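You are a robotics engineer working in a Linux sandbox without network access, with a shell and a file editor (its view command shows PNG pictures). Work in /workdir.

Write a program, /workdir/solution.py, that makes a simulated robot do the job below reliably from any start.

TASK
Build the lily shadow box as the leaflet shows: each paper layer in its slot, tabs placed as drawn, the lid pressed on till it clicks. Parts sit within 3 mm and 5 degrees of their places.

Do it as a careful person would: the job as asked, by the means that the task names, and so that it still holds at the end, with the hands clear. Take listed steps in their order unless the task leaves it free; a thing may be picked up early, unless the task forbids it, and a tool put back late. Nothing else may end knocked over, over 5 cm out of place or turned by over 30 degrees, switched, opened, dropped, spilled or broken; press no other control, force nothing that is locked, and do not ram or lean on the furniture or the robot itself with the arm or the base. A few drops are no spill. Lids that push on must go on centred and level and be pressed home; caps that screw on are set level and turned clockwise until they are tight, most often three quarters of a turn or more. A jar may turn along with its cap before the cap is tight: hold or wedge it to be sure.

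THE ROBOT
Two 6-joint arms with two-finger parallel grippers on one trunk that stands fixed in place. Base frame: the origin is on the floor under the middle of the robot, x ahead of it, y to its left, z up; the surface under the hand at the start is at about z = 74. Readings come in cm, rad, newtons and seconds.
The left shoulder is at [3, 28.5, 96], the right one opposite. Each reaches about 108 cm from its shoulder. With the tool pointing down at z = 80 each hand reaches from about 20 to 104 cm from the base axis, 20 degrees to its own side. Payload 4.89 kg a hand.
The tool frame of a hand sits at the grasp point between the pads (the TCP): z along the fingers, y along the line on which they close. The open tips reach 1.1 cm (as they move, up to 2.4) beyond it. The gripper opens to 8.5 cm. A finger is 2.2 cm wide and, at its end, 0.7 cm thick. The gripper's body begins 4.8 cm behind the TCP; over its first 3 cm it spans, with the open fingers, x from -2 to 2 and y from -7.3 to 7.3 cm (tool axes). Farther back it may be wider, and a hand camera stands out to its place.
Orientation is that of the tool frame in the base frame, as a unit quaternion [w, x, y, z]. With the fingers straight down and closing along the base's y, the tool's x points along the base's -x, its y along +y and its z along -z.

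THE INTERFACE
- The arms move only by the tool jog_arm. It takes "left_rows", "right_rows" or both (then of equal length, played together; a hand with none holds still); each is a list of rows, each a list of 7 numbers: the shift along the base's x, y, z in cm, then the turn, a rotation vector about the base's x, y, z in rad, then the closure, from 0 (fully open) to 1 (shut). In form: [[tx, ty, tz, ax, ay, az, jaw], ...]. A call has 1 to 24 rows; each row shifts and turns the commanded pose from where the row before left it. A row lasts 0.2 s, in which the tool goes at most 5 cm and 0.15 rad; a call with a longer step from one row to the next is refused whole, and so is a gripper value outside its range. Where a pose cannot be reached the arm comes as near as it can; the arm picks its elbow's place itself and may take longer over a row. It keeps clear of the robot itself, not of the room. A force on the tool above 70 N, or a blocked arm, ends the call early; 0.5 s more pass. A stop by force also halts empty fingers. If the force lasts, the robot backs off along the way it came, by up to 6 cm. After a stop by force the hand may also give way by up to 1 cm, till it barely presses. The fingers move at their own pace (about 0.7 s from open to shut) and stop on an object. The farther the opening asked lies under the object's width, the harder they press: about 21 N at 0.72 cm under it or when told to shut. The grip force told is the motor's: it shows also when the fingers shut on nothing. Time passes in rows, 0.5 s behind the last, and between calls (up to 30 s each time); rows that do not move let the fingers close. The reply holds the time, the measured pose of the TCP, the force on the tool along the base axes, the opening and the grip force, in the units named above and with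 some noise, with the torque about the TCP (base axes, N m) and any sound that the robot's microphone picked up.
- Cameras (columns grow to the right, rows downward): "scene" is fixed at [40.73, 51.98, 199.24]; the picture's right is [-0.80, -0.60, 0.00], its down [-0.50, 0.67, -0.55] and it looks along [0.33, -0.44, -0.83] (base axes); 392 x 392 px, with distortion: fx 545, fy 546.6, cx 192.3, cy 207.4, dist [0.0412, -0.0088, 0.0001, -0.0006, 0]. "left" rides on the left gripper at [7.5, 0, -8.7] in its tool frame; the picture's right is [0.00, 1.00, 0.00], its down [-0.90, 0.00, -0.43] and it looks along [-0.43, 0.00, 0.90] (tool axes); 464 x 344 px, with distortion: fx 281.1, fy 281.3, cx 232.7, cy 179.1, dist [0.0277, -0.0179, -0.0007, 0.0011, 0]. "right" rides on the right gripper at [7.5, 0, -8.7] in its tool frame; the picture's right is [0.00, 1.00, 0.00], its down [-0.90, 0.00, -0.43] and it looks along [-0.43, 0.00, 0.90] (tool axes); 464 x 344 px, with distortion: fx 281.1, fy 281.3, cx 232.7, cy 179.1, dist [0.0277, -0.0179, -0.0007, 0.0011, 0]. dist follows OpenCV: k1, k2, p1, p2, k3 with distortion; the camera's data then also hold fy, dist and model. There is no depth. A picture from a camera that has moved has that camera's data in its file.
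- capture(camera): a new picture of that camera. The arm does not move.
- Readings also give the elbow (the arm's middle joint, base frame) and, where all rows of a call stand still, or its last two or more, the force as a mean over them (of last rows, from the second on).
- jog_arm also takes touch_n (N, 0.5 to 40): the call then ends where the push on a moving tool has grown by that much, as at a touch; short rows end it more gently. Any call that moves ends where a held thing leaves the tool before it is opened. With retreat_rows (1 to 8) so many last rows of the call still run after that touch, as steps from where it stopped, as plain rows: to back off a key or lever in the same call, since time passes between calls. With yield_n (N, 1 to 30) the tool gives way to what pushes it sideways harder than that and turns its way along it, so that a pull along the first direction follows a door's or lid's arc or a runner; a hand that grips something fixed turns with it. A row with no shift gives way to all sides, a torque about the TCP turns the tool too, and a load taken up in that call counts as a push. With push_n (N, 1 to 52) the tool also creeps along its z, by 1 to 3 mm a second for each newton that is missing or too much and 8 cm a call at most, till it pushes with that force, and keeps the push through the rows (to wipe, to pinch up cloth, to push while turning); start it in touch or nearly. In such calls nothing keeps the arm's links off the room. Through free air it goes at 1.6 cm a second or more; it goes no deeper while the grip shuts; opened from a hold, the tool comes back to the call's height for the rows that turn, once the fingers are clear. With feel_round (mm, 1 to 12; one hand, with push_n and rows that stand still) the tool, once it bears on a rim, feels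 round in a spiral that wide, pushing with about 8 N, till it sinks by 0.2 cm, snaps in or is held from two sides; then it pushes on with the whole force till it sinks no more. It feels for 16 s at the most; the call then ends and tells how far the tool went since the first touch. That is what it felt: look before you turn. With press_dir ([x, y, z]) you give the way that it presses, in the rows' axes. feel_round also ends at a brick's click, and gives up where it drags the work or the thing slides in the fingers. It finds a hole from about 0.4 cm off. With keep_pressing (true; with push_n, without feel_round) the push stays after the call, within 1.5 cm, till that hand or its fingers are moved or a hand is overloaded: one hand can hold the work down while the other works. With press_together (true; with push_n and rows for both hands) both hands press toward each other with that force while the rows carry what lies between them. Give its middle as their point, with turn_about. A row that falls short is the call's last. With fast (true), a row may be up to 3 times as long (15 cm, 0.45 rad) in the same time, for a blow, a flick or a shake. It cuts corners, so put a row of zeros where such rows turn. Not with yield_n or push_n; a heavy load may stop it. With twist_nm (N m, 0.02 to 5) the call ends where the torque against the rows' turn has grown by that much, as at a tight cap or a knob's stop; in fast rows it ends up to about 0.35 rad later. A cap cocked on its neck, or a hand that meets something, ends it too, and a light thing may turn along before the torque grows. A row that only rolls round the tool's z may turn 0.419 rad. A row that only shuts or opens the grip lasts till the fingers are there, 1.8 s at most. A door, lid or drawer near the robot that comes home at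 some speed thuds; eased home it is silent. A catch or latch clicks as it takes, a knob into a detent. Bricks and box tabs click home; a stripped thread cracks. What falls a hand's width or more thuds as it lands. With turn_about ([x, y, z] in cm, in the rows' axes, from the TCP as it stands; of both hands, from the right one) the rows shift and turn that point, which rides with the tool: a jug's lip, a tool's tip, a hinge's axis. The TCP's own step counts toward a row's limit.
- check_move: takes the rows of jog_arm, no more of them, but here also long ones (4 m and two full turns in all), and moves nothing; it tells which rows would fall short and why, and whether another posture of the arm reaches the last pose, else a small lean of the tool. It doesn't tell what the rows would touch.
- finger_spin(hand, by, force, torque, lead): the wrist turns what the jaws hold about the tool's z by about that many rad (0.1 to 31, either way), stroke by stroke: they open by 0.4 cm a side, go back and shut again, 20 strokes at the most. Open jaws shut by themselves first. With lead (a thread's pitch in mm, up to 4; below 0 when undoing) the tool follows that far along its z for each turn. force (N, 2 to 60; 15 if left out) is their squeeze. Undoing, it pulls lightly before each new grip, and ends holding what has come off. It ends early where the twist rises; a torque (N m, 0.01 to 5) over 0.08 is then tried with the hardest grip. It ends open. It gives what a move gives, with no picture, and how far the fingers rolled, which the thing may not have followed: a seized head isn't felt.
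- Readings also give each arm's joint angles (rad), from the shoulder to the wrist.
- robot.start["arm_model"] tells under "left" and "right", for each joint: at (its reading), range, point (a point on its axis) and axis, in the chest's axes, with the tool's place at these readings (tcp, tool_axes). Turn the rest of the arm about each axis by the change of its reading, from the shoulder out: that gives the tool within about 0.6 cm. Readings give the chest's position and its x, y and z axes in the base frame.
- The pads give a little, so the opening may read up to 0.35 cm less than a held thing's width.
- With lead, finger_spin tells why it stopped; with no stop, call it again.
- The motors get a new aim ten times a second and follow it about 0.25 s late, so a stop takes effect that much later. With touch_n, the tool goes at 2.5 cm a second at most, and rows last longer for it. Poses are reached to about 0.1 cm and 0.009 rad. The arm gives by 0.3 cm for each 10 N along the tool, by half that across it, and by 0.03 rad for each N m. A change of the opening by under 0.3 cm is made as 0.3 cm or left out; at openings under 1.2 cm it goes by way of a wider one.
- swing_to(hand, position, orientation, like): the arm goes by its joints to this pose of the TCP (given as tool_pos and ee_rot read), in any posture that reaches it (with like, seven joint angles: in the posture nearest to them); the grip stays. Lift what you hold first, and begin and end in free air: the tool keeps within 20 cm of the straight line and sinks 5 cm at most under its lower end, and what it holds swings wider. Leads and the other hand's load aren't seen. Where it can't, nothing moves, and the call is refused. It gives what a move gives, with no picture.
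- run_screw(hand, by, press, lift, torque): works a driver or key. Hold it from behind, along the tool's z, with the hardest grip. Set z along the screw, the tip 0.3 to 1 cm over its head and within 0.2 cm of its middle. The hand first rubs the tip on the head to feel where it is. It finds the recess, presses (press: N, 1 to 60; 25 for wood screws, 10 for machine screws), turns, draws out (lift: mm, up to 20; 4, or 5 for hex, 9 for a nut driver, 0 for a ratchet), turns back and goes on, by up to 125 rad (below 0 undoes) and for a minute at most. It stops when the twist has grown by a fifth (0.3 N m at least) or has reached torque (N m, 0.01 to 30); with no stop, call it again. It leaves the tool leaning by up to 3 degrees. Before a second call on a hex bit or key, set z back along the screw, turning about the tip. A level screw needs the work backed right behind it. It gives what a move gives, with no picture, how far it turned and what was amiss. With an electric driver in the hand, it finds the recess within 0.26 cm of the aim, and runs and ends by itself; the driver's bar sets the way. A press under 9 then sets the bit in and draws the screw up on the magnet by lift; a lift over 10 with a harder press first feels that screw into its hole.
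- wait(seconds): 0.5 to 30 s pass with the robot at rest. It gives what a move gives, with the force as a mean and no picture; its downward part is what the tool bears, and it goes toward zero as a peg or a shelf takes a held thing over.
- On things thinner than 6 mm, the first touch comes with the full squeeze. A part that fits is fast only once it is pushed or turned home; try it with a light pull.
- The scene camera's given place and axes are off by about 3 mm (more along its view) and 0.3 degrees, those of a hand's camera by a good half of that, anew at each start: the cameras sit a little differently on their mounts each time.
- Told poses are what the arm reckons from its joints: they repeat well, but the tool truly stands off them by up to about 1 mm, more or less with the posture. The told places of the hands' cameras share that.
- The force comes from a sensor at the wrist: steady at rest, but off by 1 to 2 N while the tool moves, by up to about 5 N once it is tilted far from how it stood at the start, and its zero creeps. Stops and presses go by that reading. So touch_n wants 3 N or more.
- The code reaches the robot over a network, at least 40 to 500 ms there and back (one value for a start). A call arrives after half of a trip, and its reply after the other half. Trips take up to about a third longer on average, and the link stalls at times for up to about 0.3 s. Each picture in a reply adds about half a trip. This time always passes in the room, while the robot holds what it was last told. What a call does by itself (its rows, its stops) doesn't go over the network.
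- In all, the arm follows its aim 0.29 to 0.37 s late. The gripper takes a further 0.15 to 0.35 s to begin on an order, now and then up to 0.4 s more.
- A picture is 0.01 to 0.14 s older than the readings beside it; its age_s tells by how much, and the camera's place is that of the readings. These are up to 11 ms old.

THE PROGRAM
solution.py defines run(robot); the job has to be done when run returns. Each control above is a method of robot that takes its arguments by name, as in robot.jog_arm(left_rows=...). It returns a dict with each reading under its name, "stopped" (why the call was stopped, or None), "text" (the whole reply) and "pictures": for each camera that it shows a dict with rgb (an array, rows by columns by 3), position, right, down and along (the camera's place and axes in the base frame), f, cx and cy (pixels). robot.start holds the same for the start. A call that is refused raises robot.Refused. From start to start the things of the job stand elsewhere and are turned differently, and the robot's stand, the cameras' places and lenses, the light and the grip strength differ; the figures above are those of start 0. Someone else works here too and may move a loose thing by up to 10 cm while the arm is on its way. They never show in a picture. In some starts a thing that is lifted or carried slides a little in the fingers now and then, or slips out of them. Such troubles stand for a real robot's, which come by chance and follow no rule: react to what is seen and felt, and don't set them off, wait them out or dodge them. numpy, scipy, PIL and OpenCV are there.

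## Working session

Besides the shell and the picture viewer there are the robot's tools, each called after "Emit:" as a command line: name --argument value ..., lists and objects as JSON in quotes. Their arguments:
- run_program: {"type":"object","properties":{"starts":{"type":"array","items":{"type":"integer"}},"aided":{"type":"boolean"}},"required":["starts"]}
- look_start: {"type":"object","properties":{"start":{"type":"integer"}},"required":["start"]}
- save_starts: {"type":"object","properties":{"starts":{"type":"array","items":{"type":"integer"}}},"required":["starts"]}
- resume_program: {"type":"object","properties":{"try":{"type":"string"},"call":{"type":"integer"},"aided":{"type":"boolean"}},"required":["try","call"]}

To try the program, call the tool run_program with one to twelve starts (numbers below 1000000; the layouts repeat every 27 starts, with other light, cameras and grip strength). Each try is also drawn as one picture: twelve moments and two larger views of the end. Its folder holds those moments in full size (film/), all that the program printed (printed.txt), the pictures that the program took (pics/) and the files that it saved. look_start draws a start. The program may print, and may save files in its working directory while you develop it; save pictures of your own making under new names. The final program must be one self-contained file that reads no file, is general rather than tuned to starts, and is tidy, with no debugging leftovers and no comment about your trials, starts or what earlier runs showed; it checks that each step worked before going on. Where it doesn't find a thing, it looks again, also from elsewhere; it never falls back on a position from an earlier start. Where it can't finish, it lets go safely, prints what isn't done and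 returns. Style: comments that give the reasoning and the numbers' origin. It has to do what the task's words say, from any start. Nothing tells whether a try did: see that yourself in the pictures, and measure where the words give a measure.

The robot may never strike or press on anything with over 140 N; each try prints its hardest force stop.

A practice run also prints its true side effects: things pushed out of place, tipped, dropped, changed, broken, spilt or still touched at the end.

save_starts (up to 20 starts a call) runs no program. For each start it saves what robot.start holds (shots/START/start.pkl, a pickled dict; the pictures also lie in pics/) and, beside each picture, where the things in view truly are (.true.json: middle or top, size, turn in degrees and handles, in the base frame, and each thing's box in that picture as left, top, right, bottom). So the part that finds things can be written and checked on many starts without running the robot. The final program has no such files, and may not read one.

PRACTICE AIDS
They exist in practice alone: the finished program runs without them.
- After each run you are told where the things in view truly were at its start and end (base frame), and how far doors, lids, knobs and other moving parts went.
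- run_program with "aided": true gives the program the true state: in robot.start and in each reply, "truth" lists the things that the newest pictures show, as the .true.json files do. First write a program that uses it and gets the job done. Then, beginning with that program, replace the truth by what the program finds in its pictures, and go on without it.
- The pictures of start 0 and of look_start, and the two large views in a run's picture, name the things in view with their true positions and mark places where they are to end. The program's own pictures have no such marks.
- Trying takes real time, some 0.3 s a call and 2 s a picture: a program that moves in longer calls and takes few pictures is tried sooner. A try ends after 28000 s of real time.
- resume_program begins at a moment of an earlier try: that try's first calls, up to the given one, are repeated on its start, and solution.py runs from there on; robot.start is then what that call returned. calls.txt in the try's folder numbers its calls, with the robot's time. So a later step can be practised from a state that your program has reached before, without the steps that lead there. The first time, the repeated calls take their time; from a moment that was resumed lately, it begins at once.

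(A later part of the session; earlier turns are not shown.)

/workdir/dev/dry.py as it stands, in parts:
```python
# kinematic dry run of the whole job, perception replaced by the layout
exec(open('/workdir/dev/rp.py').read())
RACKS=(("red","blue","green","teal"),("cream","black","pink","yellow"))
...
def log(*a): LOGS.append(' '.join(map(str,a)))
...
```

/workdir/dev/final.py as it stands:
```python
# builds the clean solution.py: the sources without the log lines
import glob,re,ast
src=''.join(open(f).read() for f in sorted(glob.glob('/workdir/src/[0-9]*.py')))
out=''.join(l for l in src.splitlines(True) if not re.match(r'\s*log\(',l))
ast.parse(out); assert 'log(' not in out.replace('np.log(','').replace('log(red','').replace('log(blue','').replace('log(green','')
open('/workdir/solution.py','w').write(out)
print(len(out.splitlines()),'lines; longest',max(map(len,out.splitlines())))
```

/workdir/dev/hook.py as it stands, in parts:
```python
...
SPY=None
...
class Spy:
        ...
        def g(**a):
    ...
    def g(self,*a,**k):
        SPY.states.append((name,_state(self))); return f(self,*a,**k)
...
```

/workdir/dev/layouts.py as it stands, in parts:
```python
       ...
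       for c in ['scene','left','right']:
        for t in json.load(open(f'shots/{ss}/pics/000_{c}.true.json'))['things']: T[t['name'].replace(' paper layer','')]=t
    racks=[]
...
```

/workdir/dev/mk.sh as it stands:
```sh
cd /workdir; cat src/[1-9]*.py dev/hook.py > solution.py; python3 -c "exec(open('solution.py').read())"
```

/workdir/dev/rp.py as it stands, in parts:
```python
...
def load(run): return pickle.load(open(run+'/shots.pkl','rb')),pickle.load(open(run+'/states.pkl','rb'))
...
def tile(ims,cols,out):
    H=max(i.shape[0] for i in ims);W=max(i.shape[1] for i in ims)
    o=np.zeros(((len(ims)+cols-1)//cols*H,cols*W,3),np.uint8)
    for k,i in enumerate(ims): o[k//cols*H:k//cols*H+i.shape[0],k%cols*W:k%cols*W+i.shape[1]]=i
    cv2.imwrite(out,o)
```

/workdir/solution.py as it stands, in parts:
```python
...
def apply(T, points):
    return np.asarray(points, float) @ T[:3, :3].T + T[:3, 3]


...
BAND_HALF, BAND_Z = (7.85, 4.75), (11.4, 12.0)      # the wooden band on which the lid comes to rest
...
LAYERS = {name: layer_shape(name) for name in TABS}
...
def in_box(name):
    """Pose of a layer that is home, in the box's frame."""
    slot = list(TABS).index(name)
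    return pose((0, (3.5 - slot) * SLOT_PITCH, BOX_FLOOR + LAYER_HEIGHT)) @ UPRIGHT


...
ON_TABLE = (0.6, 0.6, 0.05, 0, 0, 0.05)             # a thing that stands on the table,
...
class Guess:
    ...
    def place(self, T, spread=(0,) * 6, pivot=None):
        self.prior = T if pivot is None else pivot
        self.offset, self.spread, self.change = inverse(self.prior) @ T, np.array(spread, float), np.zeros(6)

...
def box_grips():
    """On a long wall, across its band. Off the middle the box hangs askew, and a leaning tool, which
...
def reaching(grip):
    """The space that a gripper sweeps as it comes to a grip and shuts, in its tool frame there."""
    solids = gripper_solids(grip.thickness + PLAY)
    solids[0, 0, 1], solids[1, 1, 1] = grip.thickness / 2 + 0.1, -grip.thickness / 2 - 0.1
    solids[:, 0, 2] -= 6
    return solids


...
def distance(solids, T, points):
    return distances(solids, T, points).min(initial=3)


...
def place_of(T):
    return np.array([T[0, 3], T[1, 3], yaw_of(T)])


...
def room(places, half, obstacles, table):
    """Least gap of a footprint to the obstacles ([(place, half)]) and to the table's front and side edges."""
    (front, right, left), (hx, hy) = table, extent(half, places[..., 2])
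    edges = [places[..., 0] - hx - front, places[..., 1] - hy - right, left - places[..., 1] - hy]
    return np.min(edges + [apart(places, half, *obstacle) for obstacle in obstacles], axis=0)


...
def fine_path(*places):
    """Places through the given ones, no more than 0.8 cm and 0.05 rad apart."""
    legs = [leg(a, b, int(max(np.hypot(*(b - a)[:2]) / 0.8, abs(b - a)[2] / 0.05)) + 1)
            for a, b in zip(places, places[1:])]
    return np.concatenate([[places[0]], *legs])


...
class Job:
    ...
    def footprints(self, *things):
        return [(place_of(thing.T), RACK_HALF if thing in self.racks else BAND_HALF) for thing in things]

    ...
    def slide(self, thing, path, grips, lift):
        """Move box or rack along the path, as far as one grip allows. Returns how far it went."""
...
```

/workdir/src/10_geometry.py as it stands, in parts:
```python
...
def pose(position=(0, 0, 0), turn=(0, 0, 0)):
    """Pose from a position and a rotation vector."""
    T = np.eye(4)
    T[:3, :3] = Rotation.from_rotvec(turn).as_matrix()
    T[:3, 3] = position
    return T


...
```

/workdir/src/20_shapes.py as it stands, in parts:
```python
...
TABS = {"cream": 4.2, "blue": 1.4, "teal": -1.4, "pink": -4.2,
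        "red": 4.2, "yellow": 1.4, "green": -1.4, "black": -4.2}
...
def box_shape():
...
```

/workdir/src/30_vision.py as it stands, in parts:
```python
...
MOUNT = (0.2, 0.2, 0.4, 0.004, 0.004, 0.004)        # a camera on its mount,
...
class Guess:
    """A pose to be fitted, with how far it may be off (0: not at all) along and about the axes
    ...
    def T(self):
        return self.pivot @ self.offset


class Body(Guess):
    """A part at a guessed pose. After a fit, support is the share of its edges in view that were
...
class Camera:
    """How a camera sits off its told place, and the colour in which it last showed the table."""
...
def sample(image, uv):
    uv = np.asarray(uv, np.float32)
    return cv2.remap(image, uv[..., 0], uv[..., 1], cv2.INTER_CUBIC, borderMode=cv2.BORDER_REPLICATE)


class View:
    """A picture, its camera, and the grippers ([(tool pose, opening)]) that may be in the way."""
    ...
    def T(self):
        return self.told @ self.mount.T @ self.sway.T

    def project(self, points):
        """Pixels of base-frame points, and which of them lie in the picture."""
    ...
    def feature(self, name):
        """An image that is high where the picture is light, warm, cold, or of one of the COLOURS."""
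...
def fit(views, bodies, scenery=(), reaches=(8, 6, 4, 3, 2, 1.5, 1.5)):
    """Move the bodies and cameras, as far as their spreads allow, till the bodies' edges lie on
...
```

```bash
cd /workdir; export OMP_NUM_THREADS=1; (python dev/dry.py $(seq 0 2 26) > /tmp/d1.txt 2>&1 & python dev/dry.py $(seq 1 2 25) > /tmp/d2.txt 2>&1; wait); cat /tmp/d1.txt /tmp/d2.txt | sort -n | cut -c1-150
cat > dev/move.py <<'EOF'
# ---- practice harness: shifts the box in the middle of the job and forgets that it did ----
_bi=Job.build_in
def build_in(self,name):
    n=int(abs(SPY.start['left_tool_pos'][0]*100))%4+1
    if len(self.built)==n:
        old=self.box.T; start=place_of(old)
        grips=[g for g in box_grips() if all(distance(reaching(g),g.T,apply(in_box(k),LAYERS[k].points))>0 for k in self.built)]
        for d in ((7,0,0.1),(7,3,0),(7,-3,0),(5,0,0)):
            if room(start+d,BAND_HALF,self.footprints(*self.racks),self.table)>1:
                log('TEST MOVE',d); self.slide(self.box,fine_path(start,start+d),grips,0.5); self.box.place(old,ON_TABLE); break
    _bi(self,name)
Job.build_in=build_in
EOF
sh dev/mk.sh; (cat dev/drop.py; echo "SEED=5"; cat dev/move.py) >> solution.py
```

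```text
0 ok box [ 67. -12. -90.] slides ['b32/32'] lid 1 over 0 ['  go: felt'] [] 9s
1 ok box [ 73.   0. -90.] slides ['b23/23'] lid 1 over 0 ['  go: felt'] [] 9s
2 ok box [ 73.   0. -90.] slides ['b19/19'] lid 1 over 0 ['  go: felt'] [] 7s
3 ok box [ 73.  -0. -90.] slides ['b27/27'] lid 1 over 0 ['  go: felt'] [] 9s
4 ok box [74.  2. 90.] slides ['b21/21'] lid 1 over 0 ['  go: felt'] [] 9s
5 ok box [74.  2. 90.] slides ['b21/21', 'r12/12', 'r12/12'] lid 1 over 0 ['  go: felt'] [] 7s
6 ok box [73.  0. 90.] slides ['b9/9', 'r4/4', 'r4/4'] lid 0 over 0 [] [] 7s
7 ok box [74.  2. 90.] slides ['b23/23', 'r8/8', 'r8/8'] lid 1 over 0 ['  go: felt'] [] 10s
8 ok box [ 73.   2. -90.] slides ['b25/25'] lid 1 over 0 ['  go: felt'] [] 7s
9 ok box [71.  6. 90.] slides ['b27/27', 'r12/12', 'r12/12'] lid 1 over 0 ['  go: felt'] [] 8s
10 ok box [74.  2. 90.] slides ['b19/19', 'r12/12', 'r12/12'] lid 1 over 0 ['  go: felt'] [] 7s
11 ok box [ 70.  -4. -90.] slides ['b25/25'] lid 1 over 0 ['  go: felt'] [] 7s
12 ok box [ 73.  -0. -90.] slides ['b33/33'] lid 1 over 0 ['  go: felt'] [] 8s
13 ok box [74.  2. 90.] slides ['b25/25'] lid 1 over 0 ['  go: felt'] [] 9s
14 ok box [ 73.   0. -90.] slides ['b26/26'] lid 1 over 0 ['  go: felt'] [] 8s
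15 ok box [70. -4. 90.] slides ['b29/29'] lid 1 over 0 ['  go: felt'] [] 9s
16 ok box [71. -2. 90.] slides ['b19/19', 'r11/11', 'r11/11'] lid 1 over 0 ['  go: felt'] [] 9s
17 ok box [74.  2. 90.] slides ['b21/21', 'r13/13', 'r13/13'] lid 1 over 0 ['  go: felt'] [] 9s
18 ok box [73.  0. 90.] slides ['b21/21'] lid 1 over 0 ['  go: felt'] [] 9s
19 ok box [ 73.   0. -90.] slides ['b13/13', 'r9/9', 'r7/7', 'r9/9', 'r7/7'] lid 1 over 0 ['  go: felt'] [] 8s
20 ok box [73. -0. 90.] slides ['b25/25', 'r5/5', 'r5/5', 'r5/5', 'r5/5'] lid 1 over 0 ['  go: felt'] [] 11s
21 ok box [74.  2. 90.] slides ['b35/35', 'r7/7', 'r7/7'] lid 1 over 0 ['  go: felt'] [] 10s
22 ok box [71.  6. 90.] slides ['b25/25', 'r7/7', 'r7/7', 'r7/7', 'r7/7'] lid 1 over 0 ['  go: felt'] [] 7s
23 ok box [ 72.  -2. -90.] slides ['b35/35'] lid 1 over 0 ['  go: felt'] [] 8s
24 ok box [73.  4. 90.] slides ['b23/23', 'r8/8', 'r13/13', 'r8/8', 'r13/13'] lid 1 over 0 ['  go: felt'] [] 9s
25 ok box [73.  2. 90.] slides ['b24/24', 'r5/5', 'r17/17', 'r5/5', 'r17/17'] lid 2 over 0 ['  go: felt', '  go: felt'] [] 9s
26 ok box [73.  4. 90.] slides ['b15/44', 'b31/31'] lid 1 over 0 ['  go: felt'] [] 9s
```

```bash
cd /workdir; python dev/final.py; cp solution.py old/final_a.py
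```

```text
2072 lines; longest 120
```

Emit:
run_program --starts '[140,141,142,143,144,145,146,147,148,149]' --aided false

```text
start 140: the program ran to its end; ended at 915 s after 394 calls; force stops 0; side effects: none; picture: runs/029_start140/film.png
truly, at the start (base frame, cm): shadow box middle [88.6, -4.5, 80.4], turned 84.0 degrees; black paper layer middle [76.0, -35.0, 81.6], turned -94.0 degrees; green paper layer middle [90.6, 17.9, 81.6], turned -111.0 degrees; yellow paper layer middle [88.0, -35.8, 81.6], turned -94.0 degrees; red paper layer middle [79.8, 22.1, 81.6], turned -111.0 degrees; pink paper layer middle [82.0, -35.4, 81.6], turned -94.0 degrees; teal paper layer middle [96.2, 15.7, 81.6], turned -111.0 degrees; blue paper layer middle [85.4, 19.9, 81.6], turned -111.0 degrees; cream paper layer middle [70.0, -34.6, 81.6], turned -94.0 degrees; shadow box lid middle [71.6, -15.6, 76.9], turned -96.0 degrees; slotted rack middle [88.0, 18.9, 75.1], turned -111.0 degrees
truly, at the end (base frame, cm): shadow box middle [73.2, 2.0, 80.4], turned 90.0 degrees; shadow box lid middle [73.2, 2.0, 88.9], turned -90.0 degrees; slotted rack middle [78.8, -35.2, 75.1], turned -94.0 degrees

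start 141: the program ran to its end; ended at 693 s after 380 calls; force stops 0; side effects: none; picture: runs/029_start141/film.png
truly, at the start (base frame, cm): shadow box middle [77.3, -3.2, 80.4], turned 84.0 degrees; black paper layer middle [71.1, -37.8, 81.6], turned -101.0 degrees; green paper layer middle [84.7, 17.9, 81.6], turned -109.0 degrees; yellow paper layer middle [82.8, -40.0, 81.6], turned -101.0 degrees; red paper layer middle [73.8, 21.6, 81.6], turned -109.0 degrees; pink paper layer middle [76.9, -38.9, 81.6], turned -101.0 degrees; teal paper layer middle [90.4, 15.9, 81.6], turned -109.0 degrees; blue paper layer middle [79.5, 19.7, 81.6], turned -109.0 degrees; cream paper layer middle [65.2, -36.6, 81.6], turned -101.0 degrees; shadow box lid middle [69.6, -18.9, 76.9], turned -6.0 degrees; slotted rack middle [73.8, -38.3, 75.1], turned -101.0 degrees; slotted rack middle [82.1, 18.8, 75.1], turned -109.0 degrees
truly, at the end (base frame, cm): shadow box middle [72.4, 0.0, 80.4], turned 90.0 degrees; shadow box lid middle [72.4, 0.0, 88.9], turned -90.0 degrees; slotted rack middle [73.8, -38.3, 75.1], turned -101.0 degrees

start 142: the program ran to its end; ended at 777 s after 402 calls; force stops 0; side effects: none; picture: runs/029_start142/film.png
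truly, at the start (base frame, cm): shadow box middle [88.2, -5.6, 80.4], turned 113.0 degrees; black paper layer middle [80.5, -28.0, 81.6], turned -73.0 degrees; green paper layer middle [89.6, 26.6, 81.6], turned -116.0 degrees; yellow paper layer middle [92.0, -24.5, 81.6], turned -73.0 degrees; red paper layer middle [79.3, 31.7, 81.6], turned -116.0 degrees; pink paper layer middle [86.2, -26.2, 81.6], turned -73.0 degrees; teal paper layer middle [95.0, 24.0, 81.6], turned -116.0 degrees; blue paper layer middle [84.6, 29.1, 81.6], turned -116.0 degrees; cream paper layer middle [74.8, -29.8, 81.6], turned -73.0 degrees; shadow box lid middle [69.8, 1.0, 76.9], turned -147.0 degrees; slotted rack middle [87.1, 27.9, 75.1], turned -116.0 degrees
truly, at the end (base frame, cm): shadow box middle [73.1, 2.4, 80.4], turned 90.0 degrees; shadow box lid middle [73.1, 2.4, 88.9], turned -90.0 degrees

start 143: the program ran to its end; ended at 687 s after 351 calls; force stops 0; side effects: none; picture: runs/029_start143/film.png
truly, at the start (base frame, cm): shadow box middle [85.1, 15.0, 80.4], turned -129.0 degrees; black paper layer middle [76.6, -19.6, 81.6], turned -101.0 degrees; green paper layer middle [83.8, 37.1, 81.6], turned -100.0 degrees; yellow paper layer middle [88.4, -21.8, 81.6], turned -101.0 degrees; red paper layer middle [72.4, 39.0, 81.6], turned -100.0 degrees; pink paper layer middle [82.5, -20.7, 81.6], turned -101.0 degrees; teal paper layer middle [89.7, 36.1, 81.6], turned -100.0 degrees; blue paper layer middle [78.3, 38.0, 81.6], turned -100.0 degrees; cream paper layer middle [70.7, -18.5, 81.6], turned -101.0 degrees; shadow box lid middle [67.1, 16.6, 76.9], turned -108.0 degrees; slotted rack middle [81.1, 37.5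, 75.1], turned -100.0 degrees; slotted rack middle [79.3, -20.1, 75.1], turned -101.0 degrees
truly, at the end (base frame, cm): shadow box middle [72.4, 1.9, 80.4], turned -90.0 degrees; black paper layer middle [69.3, 1.9, 81.8], turned -90.0 degrees; green paper layer middle [70.2, 1.9, 81.8], turned -90.0 degrees; shadow box lid middle [72.4, 1.9, 88.9], turned 90.0 degrees

start 144: the program ran to its end; ended at 747 s after 400 calls; force stops 0; side effects: none; picture: runs/029_start144/film.png
truly, at the start (base frame, cm): shadow box middle [87.4, 5.0, 80.4], turned 162.0 degrees; black paper layer middle [75.9, -16.4, 81.6], turned -122.0 degrees; green paper layer middle [92.7, 25.1, 81.6], turned -96.0 degrees; yellow paper layer middle [86.1, -22.7, 81.6], turned -122.0 degrees; red paper layer middle [81.2, 26.4, 81.6], turned -96.0 degrees; pink paper layer middle [81.0, -19.6, 81.6], turned -122.0 degrees; teal paper layer middle [98.7, 24.4, 81.6], turned -96.0 degrees; blue paper layer middle [87.2, 25.7, 81.6], turned -96.0 degrees; cream paper layer middle [70.8, -13.3, 81.6], turned -122.0 degrees; shadow box lid middle [66.7, 15.3, 76.9], turned -75.0 degrees; slotted rack middle [78.3, -17.9, 75.1], turned -122.0 degrees
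truly, at the end (base frame, cm): shadow box middle [71.6, 5.9, 80.4], turned 90.0 degrees; shadow box lid middle [71.6, 5.9, 88.9], turned 90.0 degrees

start 145: the program ran to its end; ended at 1120 s after 523 calls; force stops 0; side effects: none; picture: runs/029_start145/film.png
truly, at the start (base frame, cm): shadow box middle [83.5, -8.5, 80.4], turned 103.0 degrees; black paper layer middle [80.3, -37.7, 81.6], turned -127.0 degrees; green paper layer middle [91.5, 20.1, 81.6], turned -97.0 degrees; yellow paper layer middle [90.0, -44.8, 81.6], turned -127.0 degrees; red paper layer middle [80.1, 21.5, 81.6], turned -97.0 degrees; pink paper layer middle [85.2, -41.2, 81.6], turned -127.0 degrees; teal paper layer middle [97.5, 19.3, 81.6], turned -97.0 degrees; blue paper layer middle [86.0, 20.8, 81.6], turned -97.0 degrees; cream paper layer middle [75.5, -34.1, 81.6], turned -127.0 degrees; shadow box lid middle [67.3, -4.0, 76.9], turned -89.0 degrees; slotted rack middle [88.8, 20.4, 75.1], turned -97.0 degrees
truly, at the end (base frame, cm): shadow box middle [73.2, 2.0, 80.4], turned 90.0 degrees; shadow box lid middle [73.2, 2.0, 88.9], turned -90.0 degrees

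start 146: the program ran to its end; ended at 666 s after 367 calls; force stops 0; side effects: none; picture: runs/029_start146/film.png
truly, at the start (base frame, cm): shadow box middle [88.1, -5.4, 80.4], turned -95.0 degrees; black paper layer middle [73.2, -26.1, 81.6], turned -116.0 degrees; green paper layer middle [77.5, 20.3, 81.6], turned -55.0 degrees; yellow paper layer middle [83.9, -31.4, 81.6], turned -116.0 degrees; red paper layer middle [68.1, 13.6, 81.6], turned -55.0 degrees; pink paper layer middle [78.5, -28.7, 81.6], turned -116.0 degrees; teal paper layer middle [82.4, 23.7, 81.6], turned -55.0 degrees; blue paper layer middle [73.0, 17.0, 81.6], turned -55.0 degrees; cream paper layer middle [67.8, -23.4, 81.6], turned -116.0 degrees; shadow box lid middle [73.0, -2.0, 76.9], turned -3.0 degrees; slotted rack middle [75.6, -27.3, 75.1], turned -116.0 degrees; slotted rack middle [75.3, 18.7, 75.1], turned -55.0 degrees
truly, at the end (base frame, cm): shadow box middle [70.4, -4.0, 80.4], turned -90.0 degrees; black paper layer middle [67.3, -4.0, 81.8], turned -90.0 degrees; green paper layer middle [68.2, -4.0, 81.8], turned -90.0 degrees; yellow paper layer middle [69.1, -3.9, 81.8], turned -90.0 degrees; red paper layer middle [70.0, -4.0, 81.8], turned -90.0 degrees; pink paper layer middle [70.8, -4.0, 81.8], turned -90.0 degrees; teal paper layer middle [71.8, -4.0, 81.8], turned -90.0 degrees; blue paper layer middle [72.6, -3.9, 81.8], turned -90.0 degrees; shadow box lid middle [70.4, -4.0, 88.9], turned -90.0 degrees

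start 147: the program ran to its end; ended at 743 s after 367 calls; force stops 0; side effects: none; picture: runs/029_start147/film.png
truly, at the start (base frame, cm): shadow box middle [96.5, -7.7, 80.4], turned -33.0 degrees; black paper layer middle [79.2, -26.3, 81.6], turned -96.0 degrees; green paper layer middle [83.0, 22.4, 81.6], turned -109.0 degrees; yellow paper layer middle [91.1, -27.6, 81.6], turned -96.0 degrees; red paper layer middle [72.0, 26.1, 81.6], turned -109.0 degrees; pink paper layer middle [85.2, -27.0, 81.6], turned -96.0 degrees; teal paper layer middle [88.7, 20.5, 81.6], turned -109.0 degrees; blue paper layer middle [77.7, 24.2, 81.6], turned -109.0 degrees; cream paper layer middle [73.2, -25.7, 81.6], turned -96.0 degrees; shadow box lid middle [73.0, -4.3, 76.9], turned 72.0 degrees
truly, at the end (base frame, cm): shadow box middle [72.4, 0.0, 80.4], turned -90.0 degrees; black paper layer middle [69.2, 0.1, 81.8], turned -90.0 degrees; green paper layer middle [70.1, 0.0, 81.8], turned -89.0 degrees; yellow paper layer middle [71.0, 0.1, 81.8], turned -90.0 degrees; red paper layer middle [71.9, 0.1, 81.8], turned -90.0 degrees; pink paper layer middle [72.8, 0.1, 81.8], turned -90.0 degrees; teal paper layer middle [73.7, 0.1, 81.8], turned -90.0 degrees; blue paper layer middle [74.6, 0.1, 81.8], turned -90.0 degrees; shadow box lid middle [72.4, 0.0, 88.9], turned 90.0 degrees

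start 148: the program ran to its end; ended at 1534 s after 699 calls; force stops 0; side effects: none; picture: runs/029_start148/film.png
truly, at the start (base frame, cm): shadow box middle [92.6, 5.3, 80.4], turned 60.0 degrees; black paper layer middle [79.0, -30.0, 81.6], turned -101.0 degrees; green paper layer middle [77.1, 27.4, 81.6], turned -122.0 degrees; yellow paper layer middle [90.8, -32.2, 81.6], turned -101.0 degrees; red paper layer middle [67.3, 33.6, 81.6], turned -122.0 degrees; pink paper layer middle [84.9, -31.1, 81.6], turned -101.0 degrees; teal paper layer middle [82.2, 24.2, 81.6], turned -122.0 degrees; blue paper layer middle [72.4, 30.4, 81.6], turned -122.0 degrees; cream paper layer middle [73.1, -28.9, 81.6], turned -101.0 degrees; shadow box lid middle [73.7, 2.8, 76.9], turned -102.0 degrees; slotted rack middle [74.8, 28.9, 75.1], turned -122.0 degrees
truly, at the end (base frame, cm): shadow box middle [73.3, 1.7, 80.4], turned 90.0 degrees; shadow box lid middle [73.3, 1.7, 88.9], turned -90.0 degrees; slotted rack middle [74.8, 28.9, 75.1], turned -122.0 degrees

start 149: the program ran to its end; ended at 742 s after 351 calls; force stops 0; side effects: none; picture: runs/029_start149/film.png
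truly, at the start (base frame, cm): shadow box middle [91.9, 4.0, 80.4], turned -113.0 degrees; black paper layer middle [79.4, -21.8, 81.6], turned -58.0 degrees; green paper layer middle [78.2, 26.9, 81.6], turned -88.0 degrees; yellow paper layer middle [89.6, -15.5, 81.6], turned -58.0 degrees; red paper layer middle [66.6, 26.6, 81.6], turned -88.0 degrees; pink paper layer middle [84.5, -18.7, 81.6], turned -58.0 degrees; teal paper layer middle [84.2, 27.1, 81.6], turned -88.0 degrees; blue paper layer middle [72.6, 26.7, 81.6], turned -88.0 degrees; cream paper layer middle [74.3, -24.9, 81.6], turned -58.0 degrees; shadow box lid middle [68.0, 7.7, 76.9], turned -103.0 degrees; slotted rack middle [75.4, 26.8, 75.1], turned -88.0 degrees; slotted rack middle [81.8, -20.3, 75.1], turned -58.0 degrees
truly, at the end (base frame, cm): shadow box middle [72.3, 1.9, 80.4], turned -90.0 degrees; black paper layer middle [69.2, 1.9, 81.8], turned -90.0 degrees; shadow box lid middle [72.3, 1.9, 88.9], turned 90.0 degrees; slotted rack middle [75.4, 26.8, 75.1], turned -88.0 degrees
```

```bash
cd /workdir; ls runs/029_start140; ls runs/029_start140/pics | tail -24 | tr '\n' ' '; cat runs/029_start140/printed.txt; tail -42 runs/029_start141/calls.txt | tr '\n' ';'; cat runs/029_start140/pics/$(ls runs/029_start140/pics | grep json | tail -1)
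```

```text
calls.txt
film
film.png
pics
printed.txt
solution.py
404_right.json 404_right.png 405_left.json 405_left.png 408_right.json 408_right.png 409_left.json 409_left.png 411_right.json 411_right.png 412_left.json 412_left.png 414_right.json 414_right.png 415_left.json 415_left.png 425_left.json 425_left.png 426_right.json 426_right.png 432_left.json 432_left.png 441_left.json 441_left.png 339 629.5 s jog_arm;340 631.1 s jog_arm;341 631.2 s capture;342 631.3 s capture;343 632.6 s jog_arm;344 632.7 s capture;345 632.8 s capture;346 634.2 s jog_arm;347 634.2 s capture;348 634.4 s capture;349 635.7 s jog_arm;350 637.4 s jog_arm;351 638.7 s jog_arm;352 640.5 s jog_arm;353 643.2 s jog_arm;354 645.4 s jog_arm;355 646.5 s jog_arm;356 648.5 s jog_arm;357 650.0 s jog_arm;358 651.1 s jog_arm;359 651.2 s capture;360 651.3 s capture;361 655.4 s jog_arm;362 657.1 s jog_arm;363 658.2 s jog_arm;364 663.5 s jog_arm;365 668.4 s jog_arm;366 668.5 s capture;367 671.9 s jog_arm;368 673.4 s jog_arm;369 674.5 s jog_arm;370 676.5 s jog_arm;371 677.5 s jog_arm;372 679.0 s jog_arm;373 680.1 s jog_arm;374 681.9 s jog_arm;375 681.9 s capture;376 683.6 s jog_arm;377 685.1 s wait;378 687.2 s jog_arm;379 691.5 s jog_arm;380 692.6 s jog_arm;{"position": [84.95, 35.81, 92.53], "right": [-0.9331, 0.3597, 0.0043], "down": [0.3214, 0.8389, -0.4391], "along": [-0.1615, -0.4083, -0.8984], "f": 281.1, "cx": 232.7, "cy": 179.1, "fy": 281.3, "dist": [0.0277, -0.0179, -0.0007, 0.0011, 0], "model": "radial", "age_s": 0.031}
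```

View /workdir/runs/029_start148/film.png

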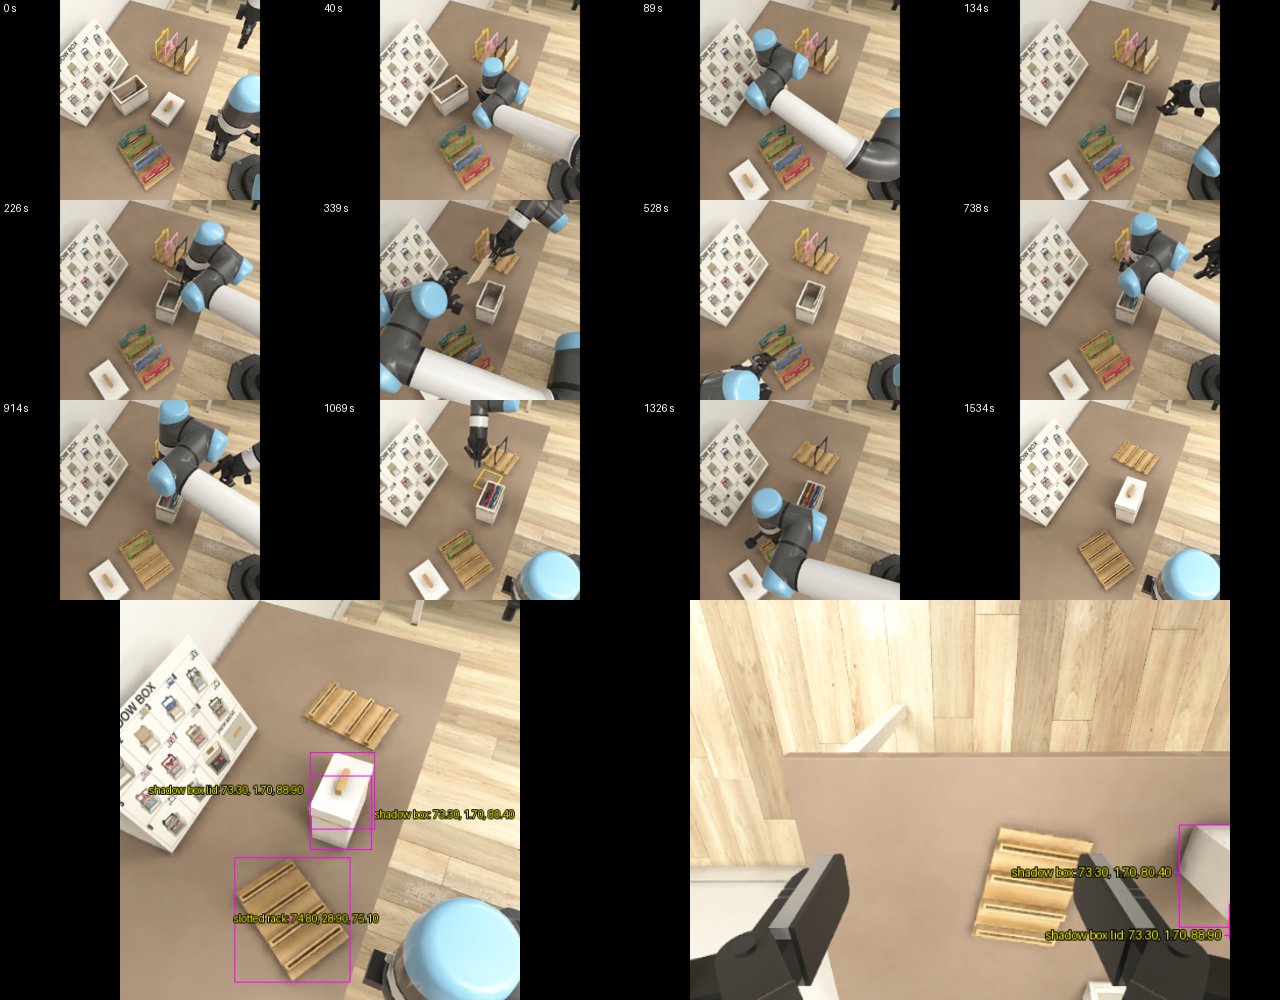

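```bash
cd /workdir; cat > dev/check.py <<'EOF'
# check.py out run:x,y,yaw ... : last views of the open box with the leaflet's tab places drawn in
exec(open('/workdir/dev/rp.py').read())
from PIL import Image
ims=[]
for a in sys.argv[2:]:
    run,p=a.split(':'); x,y,yaw=map(float,p.split(',')); B=pose((x,y,74),np.radians(yaw)*Z)
    files=sorted(glob.glob('/workdir/runs/%s/pics/*_[lr]*.json'%run),key=lambda f:int(os.path.basename(f).split('_')[0]))
    files=[f for f in files if not f.endswith('true.json')]
    cams={'left':Camera(),'right':Camera()}; V=[]
    for f in files[:10]+files[-75:]:
        d=json.load(open(f)); d['rgb']=np.array(Image.open(f[:-4]+'png').convert('RGB'))
        V.append((os.path.basename(f)[:-5],View(d,cams[f.split('_')[-1][:-5]],[]),d['rgb']))
    def score(v):
        s=[]
        for n in TABS:
            uv,ok=v.project(apply(B@in_box(n),[(TABS[n]+dx,-0.3,0) for dx in (-.5,0,.5)]))
            s.append(sample(v.feature(n),uv[None]).mean()*ok.all())
        return np.array(s)
    S=[score(v) for _,v,_ in V[10:]]
    best=max(range(len(S)),key=lambda k:np.minimum(S[k],0.3).sum()+0.004*k+0.3*(V[10+k][1].T[2,2]<-0.8))
    name,v,rgb=V[10+best]
    box=Body(box_shape(),B); v.mount=Guess(np.eye(4),MOUNT); L=[Body(LAYERS[n],B@in_box(n)) for n in TABS]; fit([v],[box],L)
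    # rectified onto the level of the tabs' tops: window at the bottom
    k=22; g=np.stack(np.meshgrid(np.arange(-8,8,1/k),np.arange(5,-5,-1/k)),-1); P=apply(B,np.concatenate([g,np.full(g.shape[:2]+(1,),14.6)],-1))
    im=np.ascontiguousarray(sample(rgb,v.project(P)[0])[...,::-1])
    for n in TABS:
        c=in_box(n)[1,3]; cv2.rectangle(im,(int((TABS[n]-1.2+8)*k),int((5-c-.2)*k)),(int((TABS[n]+1.2+8)*k),int((5-c+.2)*k)),(255,0,255),1)
    cv2.putText(im,run[4:]+' '+name,(2,12),0,0.45,(0,0,255),1); ims.append(im); print(run,name,S[best].round(1),'%.2f'%box.support)
tile(ims,4,sys.argv[1])
EOF
export OMP_NUM_THREADS=1; python dev/check.py view/a.png 029_start140:73.2,2,90 029_start141:72.4,0,90 029_start142:73.1,2.4,90 029_start143:72.4,1.9,-90 029_start144:71.6,5.9,90 029_start145:73.2,2,90 029_start146:70.4,-4,-90 029_start147:72.4,0,-90 029_start148:73.3,1.7,90 029_start149:72.3,1.9,-90; cat runs/029_*/printed.txt
```

```text
029_start140 345_left [0.6 0.9 0.9 0.8 0.3 0.8 0.9 0.6] 0.83
029_start141 368_right [0.9 0.9 0.9 0.9 1.  1.  0.9 1. ] 1.00
029_start142 353_left [0.8 0.9 0.9 1.  1.  1.  0.9 0.4] 0.91
029_start143 357_right [0.6 0.9 0.9 1.  1.  1.  0.9 0.9] 0.99
029_start144 391_right [0.3 0.9 0.9 1.  1.  0.9 0.9 0.9] 0.99
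029_start145 508_right [0.6 0.9 0.9 1.  0.3 0.9 0.9 1. ] 0.83
029_start146 371_right [1.  0.9 0.9 1.  1.  1.  0.9 0.9] 0.97
029_start147 374_right [0.4 0.9 0.9 1.  1.  1.  0.8 0.9] 0.99
029_start148 718_right [0.9 0.9 0.9 0.6 1.  0.8 0.9 0.9] 0.99
029_start149 356_right [0.6 0.9 1.  1.  1.  1.  0.9 0.9] 0.95
```

View /workdir/view/a.png

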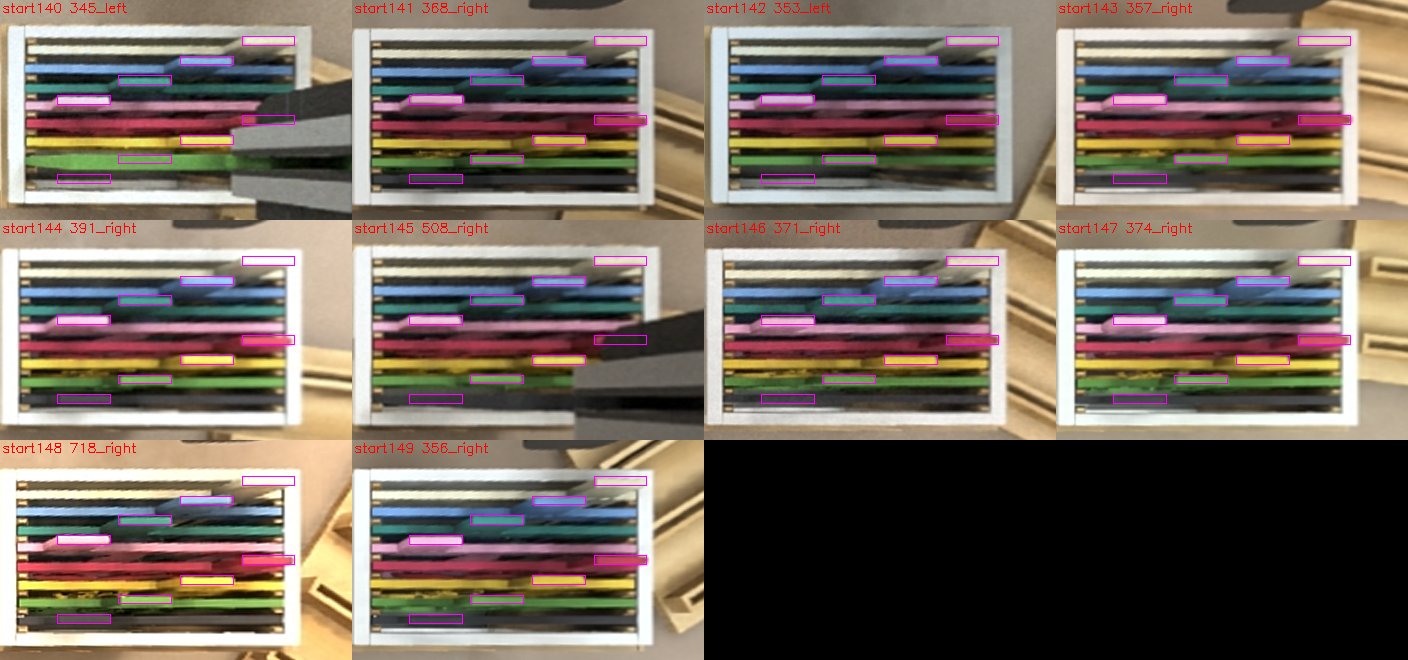

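```bash
cd /workdir; python - <<'EOF'
s=open('dev/check.py').read()
s=s.replace("np.minimum(S[k],0.3).sum()+0.004*k+0.3*(V[10+k][1].T[2,2]<-0.8))","(np.sort(S[k])[0]>0.25 and S[k][1:].min()>0.55 and V[10+k][1].T[2,2]<-0.8,k))")
open('dev/check.py','w').write(s)
EOF
export OMP_NUM_THREADS=1; python dev/check.py view/a.png 029_start140:73.2,2,90 029_start142:73.1,2.4,90 029_start145:73.2,2,90
```

```text
029_start140 334_left [0.6 0.9 0.9 1.  1.  0.9 0.9 0.6] 0.92
029_start142 340_left [0.7 0.9 0.9 1.  1.  1.  0.9 0.8] 0.87
029_start145 523_right [0.3 0.9 0.9 1.  1.  1.  0.9 0.9] 1.00
```

View /workdir/view/a.png

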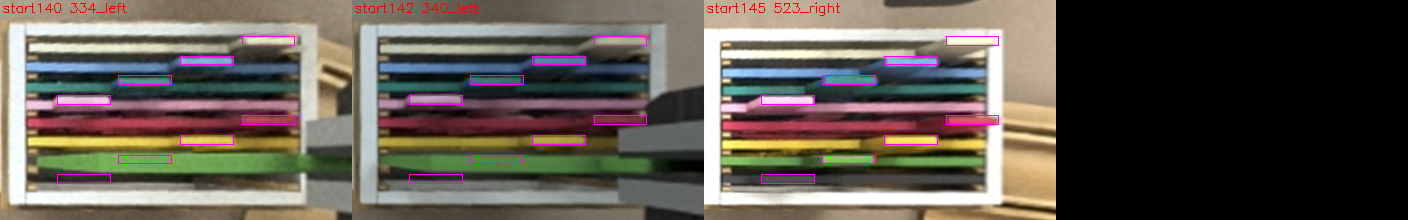

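```bash
cd /workdir; python - <<'EOF'
s=open('dev/check.py').read()
s=s.replace("(np.sort(S[k])[0]>0.25 and S[k][1:].min()>0.55 and V[10+k][1].T[2,2]<-0.8,k))","(np.sort(S[k])[1]>0.5 and V[10+k][1].T[2,2]<-0.8,k))")
open('dev/check.py','w').write(s)
EOF
export OMP_NUM_THREADS=1; python dev/check.py view/a.png 029_start140:73.2,2,90 029_start142:73.1,2.4,90; for r in 140 142; do ls runs/029_start$r/pics | grep png | awk -F_ '$1>340' | tr '\n' ' '; echo; done
```

```text
029_start140 371_right [0.  0.9 1.  0.5 1.  0.9 0.9 0.9] 0.83
029_start142 353_left [0.8 0.9 0.9 1.  1.  1.  0.9 0.4] 0.91
345_left.png 346_right.png 354_left.png 355_right.png 362_right.png 371_right.png 372_left.png 375_right.png 376_left.png 381_right.png 382_left.png 390_left.png 391_right.png 396_right.png 404_right.png 405_left.png 408_right.png 409_left.png 411_right.png 412_left.png 414_right.png 415_left.png 425_left.png 426_right.png 432_left.png 441_left.png 
341_right.png 343_left.png 344_right.png 353_left.png 354_right.png 360_right.png 370_right.png 371_left.png 374_right.png 375_left.png 382_right.png 383_left.png 392_left.png 393_right.png 399_left.png 408_left.png 409_right.png 412_left.png 413_right.png 415_left.png 416_right.png 418_left.png 419_right.png 428_left.png 429_right.png 437_left.png 446_left.png 
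```

View /workdir/view/a.png

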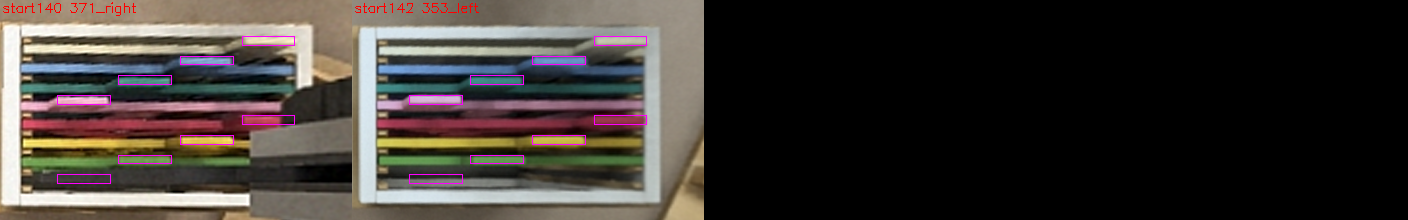

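```bash
cd /workdir; python - <<'EOF'
s=open('dev/check.py').read()
s=s.replace("run,p=a.split(':');","run,p,*pick=a.split(':');")
s=s.replace("    name,v,rgb=V[10+best]","    if pick: best=[n for n,_,_ in V[10:]].index(pick[0])\n    name,v,rgb=V[10+best]")
open('dev/check.py','w').write(s)
EOF
export OMP_NUM_THREADS=1; python dev/check.py view/a.png 029_start140:73.2,2,90:391_right 029_start142:73.1,2.4,90:393_right
```

```text
029_start140 391_right [0.1 0.9 0.9 0.1 0.9 0.9 0.9 1. ] 0.98
029_start142 393_right [0.4 0.4 0.8 0.7 0.6 0.3 0.2 0.9] 0.99
```

View /workdir/view/a.png

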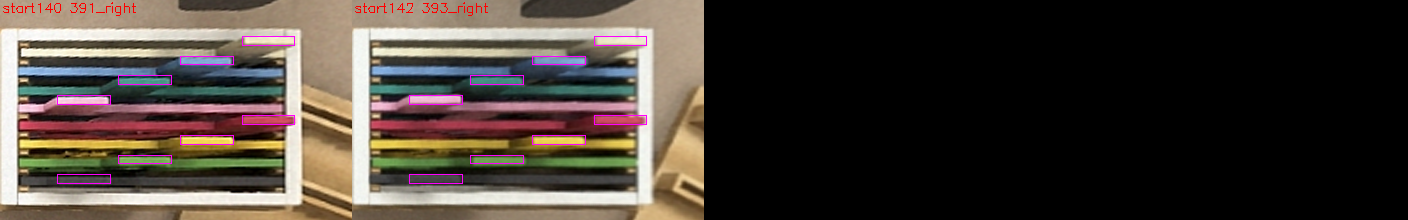

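```bash
cd /workdir; sh dev/mk.sh; (cat dev/drop.py; echo "SEED=5"; cat dev/move.py) >> solution.py
```

```text
(no output)
```

Emit:
run_program --starts '[1,3,15,18,21,24]' --aided true

```text
start 1: the program ran to its end; ended at 1531 s after 761 calls; force stops 0; side effects: none; picture: runs/030_start1/film.png
truly, at the start (base frame, cm): shadow box middle [89.9, -4.8, 80.4], turned -112.0 degrees; black paper layer middle [73.9, -27.5, 81.6], turned -74.0 degrees; green paper layer middle [77.7, 25.9, 81.6], turned -118.0 degrees; yellow paper layer middle [85.4, -24.2, 81.6], turned -74.0 degrees; red paper layer middle [67.5, 31.3, 81.6], turned -118.0 degrees; pink paper layer middle [79.6, -25.9, 81.6], turned -74.0 degrees; teal paper layer middle [83.0, 23.1, 81.6], turned -118.0 degrees; blue paper layer middle [72.8, 28.5, 81.6], turned -118.0 degrees; cream paper layer middle [68.1, -29.2, 81.6], turned -74.0 degrees; shadow box lid middle [67.8, 4.2, 76.9], turned 115.0 degrees; slotted rack middle [75.3, 27.2, 75.1], turned -118.0 degrees
truly, at the end (base frame, cm): shadow box middle [79.2, -0.1, 80.4], turned -84.0 degrees; black paper layer middle [76.1, -0.4, 81.8], turned -84.0 degrees; green paper layer middle [76.9, -0.4, 81.8], turned -85.0 degrees; yellow paper layer middle [77.8, -0.2, 81.8], turned -84.0 degrees; red paper layer middle [78.7, -0.2, 81.8], turned -84.0 degrees; pink paper layer middle [79.6, -0.1, 81.8], turned -84.0 degrees; teal paper layer middle [80.5, 0.0, 81.8], turned -84.0 degrees; blue paper layer middle [81.4, 0.1, 81.8], turned -84.0 degrees; shadow box lid middle [79.2, -0.1, 88.9], turned 96.0 degrees; slotted rack middle [75.3, 27.2, 75.1], turned -118.0 degrees

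start 3: the program ran to its end; ended at 1354 s after 628 calls; force stops 0; side effects: shadow red on the floor; shadow teal on the floor; picture: runs/030_start3/film.png
truly, at the start (base frame, cm): shadow box middle [91.9, -7.2, 80.4], turned -143.0 degrees; black paper layer middle [77.6, -26.2, 81.6], turned -96.0 degrees; green paper layer middle [81.4, 26.0, 81.6], turned -85.0 degrees; yellow paper layer middle [89.5, -27.4, 81.6], turned -96.0 degrees; red paper layer middle [69.9, 25.0, 81.6], turned -85.0 degrees; pink paper layer middle [83.6, -26.8, 81.6], turned -96.0 degrees; teal paper layer middle [87.4, 26.5, 81.6], turned -85.0 degrees; blue paper layer middle [75.9, 25.5, 81.6], turned -85.0 degrees; cream paper layer middle [71.6, -25.6, 81.6], turned -96.0 degrees; shadow box lid middle [83.7, 8.8, 76.9], turned -171.0 degrees; slotted rack middle [78.6, 25.8, 75.1], turned -85.0 degrees
truly, at the end (base frame, cm): shadow box middle [85.3, 1.1, 80.4], turned -64.0 degrees; black paper layer middle [77.6, -26.2, 81.6], turned -96.0 degrees; green paper layer middle [73.9, 7.0, 80.4], turned 32.0 degrees; yellow paper layer middle [89.5, -27.4, 81.6], turned -96.0 degrees; red paper layer middle [56.8, -21.9, 0.2], turned -48.0 degrees; pink paper layer middle [83.6, -26.8, 81.6], turned -96.0 degrees; teal paper layer middle [48.8, -5.4, 0.2], turned -170.0 degrees; blue paper layer middle [87.4, 2.1, 81.8], turned -64.0 degrees; cream paper layer middle [88.2, 2.5, 81.8], turned -64.0 degrees; shadow box lid middle [76.6, 44.0, 76.9], turned 180.0 degrees
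Not done: the teal layer is nowhere to be seen. Not in place: teal layer, pink layer, red layer, yellow layer, green layer, black layer, lid.

start 15: the program ran to its end; ended at 1289 s after 696 calls; force stops 0; side effects: none; picture: runs/030_start15/film.png
truly, at the start (base frame, cm): shadow box middle [91.7, -2.4, 80.4], turned 156.0 degrees; black paper layer middle [73.9, -23.6, 81.6], turned -99.0 degrees; green paper layer middle [76.2, 17.3, 81.6], turned -77.0 degrees; yellow paper layer middle [85.7, -25.4, 81.6], turned -99.0 degrees; red paper layer middle [65.0, 14.7, 81.6], turned -77.0 degrees; pink paper layer middle [79.8, -24.5, 81.6], turned -99.0 degrees; teal paper layer middle [82.1, 18.6, 81.6], turned -77.0 degrees; blue paper layer middle [70.8, 16.0, 81.6], turned -77.0 degrees; cream paper layer middle [67.9, -22.7, 81.6], turned -99.0 degrees; shadow box lid middle [69.5, -1.1, 76.9], turned -175.0 degrees; slotted rack middle [76.6, -24.0, 75.1], turned -99.0 degrees; slotted rack middle [73.5, 16.7, 75.1], turned -77.0 degrees
truly, at the end (base frame, cm): shadow box middle [76.4, -4.0, 80.4], turned 96.0 degrees; shadow box lid middle [76.4, -4.0, 88.9], turned -84.0 degrees

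start 18: the program ran to its end; ended at 1547 s after 855 calls; force stops 0; side effects: none; picture: runs/030_start18/film.png
truly, at the start (base frame, cm): shadow box middle [88.7, -0.1, 80.4], turned 34.0 degrees; black paper layer middle [76.2, -27.6, 81.6], turned -102.0 degrees; green paper layer middle [79.6, 22.9, 81.6], turned -76.0 degrees; yellow paper layer middle [88.0, -30.2, 81.6], turned -102.0 degrees; red paper layer middle [68.4, 20.1, 81.6], turned -76.0 degrees; pink paper layer middle [82.1, -28.9, 81.6], turned -102.0 degrees; teal paper layer middle [85.4, 24.4, 81.6], turned -76.0 degrees; blue paper layer middle [74.2, 21.6, 81.6], turned -76.0 degrees; cream paper layer middle [70.4, -26.4, 81.6], turned -102.0 degrees; shadow box lid middle [70.0, -6.0, 76.9], turned -120.0 degrees; slotted rack middle [78.9, -28.2, 75.1], turned -102.0 degrees
truly, at the end (base frame, cm): shadow box middle [80.0, -0.1, 80.4], turned 96.0 degrees; shadow box lid middle [80.0, -0.1, 88.9], turned -84.0 degrees

start 21: the program ran to its end; ended at 1375 s after 777 calls; force stops 0; side effects: none; picture: runs/030_start21/film.png
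truly, at the start (base frame, cm): shadow box middle [86.7, 2.9, 80.4], turned -4.0 degrees; black paper layer middle [75.1, -26.3, 81.6], turned -84.0 degrees; green paper layer middle [89.0, 29.9, 81.6], turned -105.0 degrees; yellow paper layer middle [87.0, -25.0, 81.6], turned -84.0 degrees; red paper layer middle [77.8, 32.8, 81.6], turned -105.0 degrees; pink paper layer middle [81.0, -25.7, 81.6], turned -84.0 degrees; teal paper layer middle [94.8, 28.3, 81.6], turned -105.0 degrees; blue paper layer middle [83.6, 31.2, 81.6], turned -105.0 degrees; cream paper layer middle [69.1, -27.0, 81.6], turned -84.0 degrees; shadow box lid middle [68.5, 7.4, 76.9], turned -64.0 degrees; slotted rack middle [77.8, -26.0, 75.1], turned -84.0 degrees
truly, at the end (base frame, cm): shadow box middle [80.5, 2.0, 80.4], turned 96.0 degrees; shadow box lid middle [80.5, 2.0, 88.9], turned -84.0 degrees

start 24: the program ran to its end; ended at 2493 s after 1150 calls; force stops 0; side effects: none; picture: runs/030_start24/film.png
truly, at the start (base frame, cm): shadow box middle [87.8, 11.4, 80.4], turned 51.0 degrees; black paper layer middle [87.0, -16.9, 81.6], turned -90.0 degrees; green paper layer middle [90.4, 32.4, 81.6], turned -90.0 degrees; yellow paper layer middle [99.0, -17.0, 81.6], turned -90.0 degrees; red paper layer middle [78.8, 32.4, 81.6], turned -90.0 degrees; pink paper layer middle [93.0, -16.9, 81.6], turned -90.0 degrees; teal paper layer middle [96.4, 32.4, 81.6], turned -90.0 degrees; blue paper layer middle [84.8, 32.4, 81.6], turned -90.0 degrees; cream paper layer middle [81.0, -16.8, 81.6], turned -90.0 degrees; shadow box lid middle [70.0, -4.7, 76.9], turned -86.0 degrees
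truly, at the end (base frame, cm): shadow box middle [79.4, 4.2, 80.4], turned 96.0 degrees; shadow box lid middle [79.4, 4.2, 88.9], turned -84.0 degrees
```

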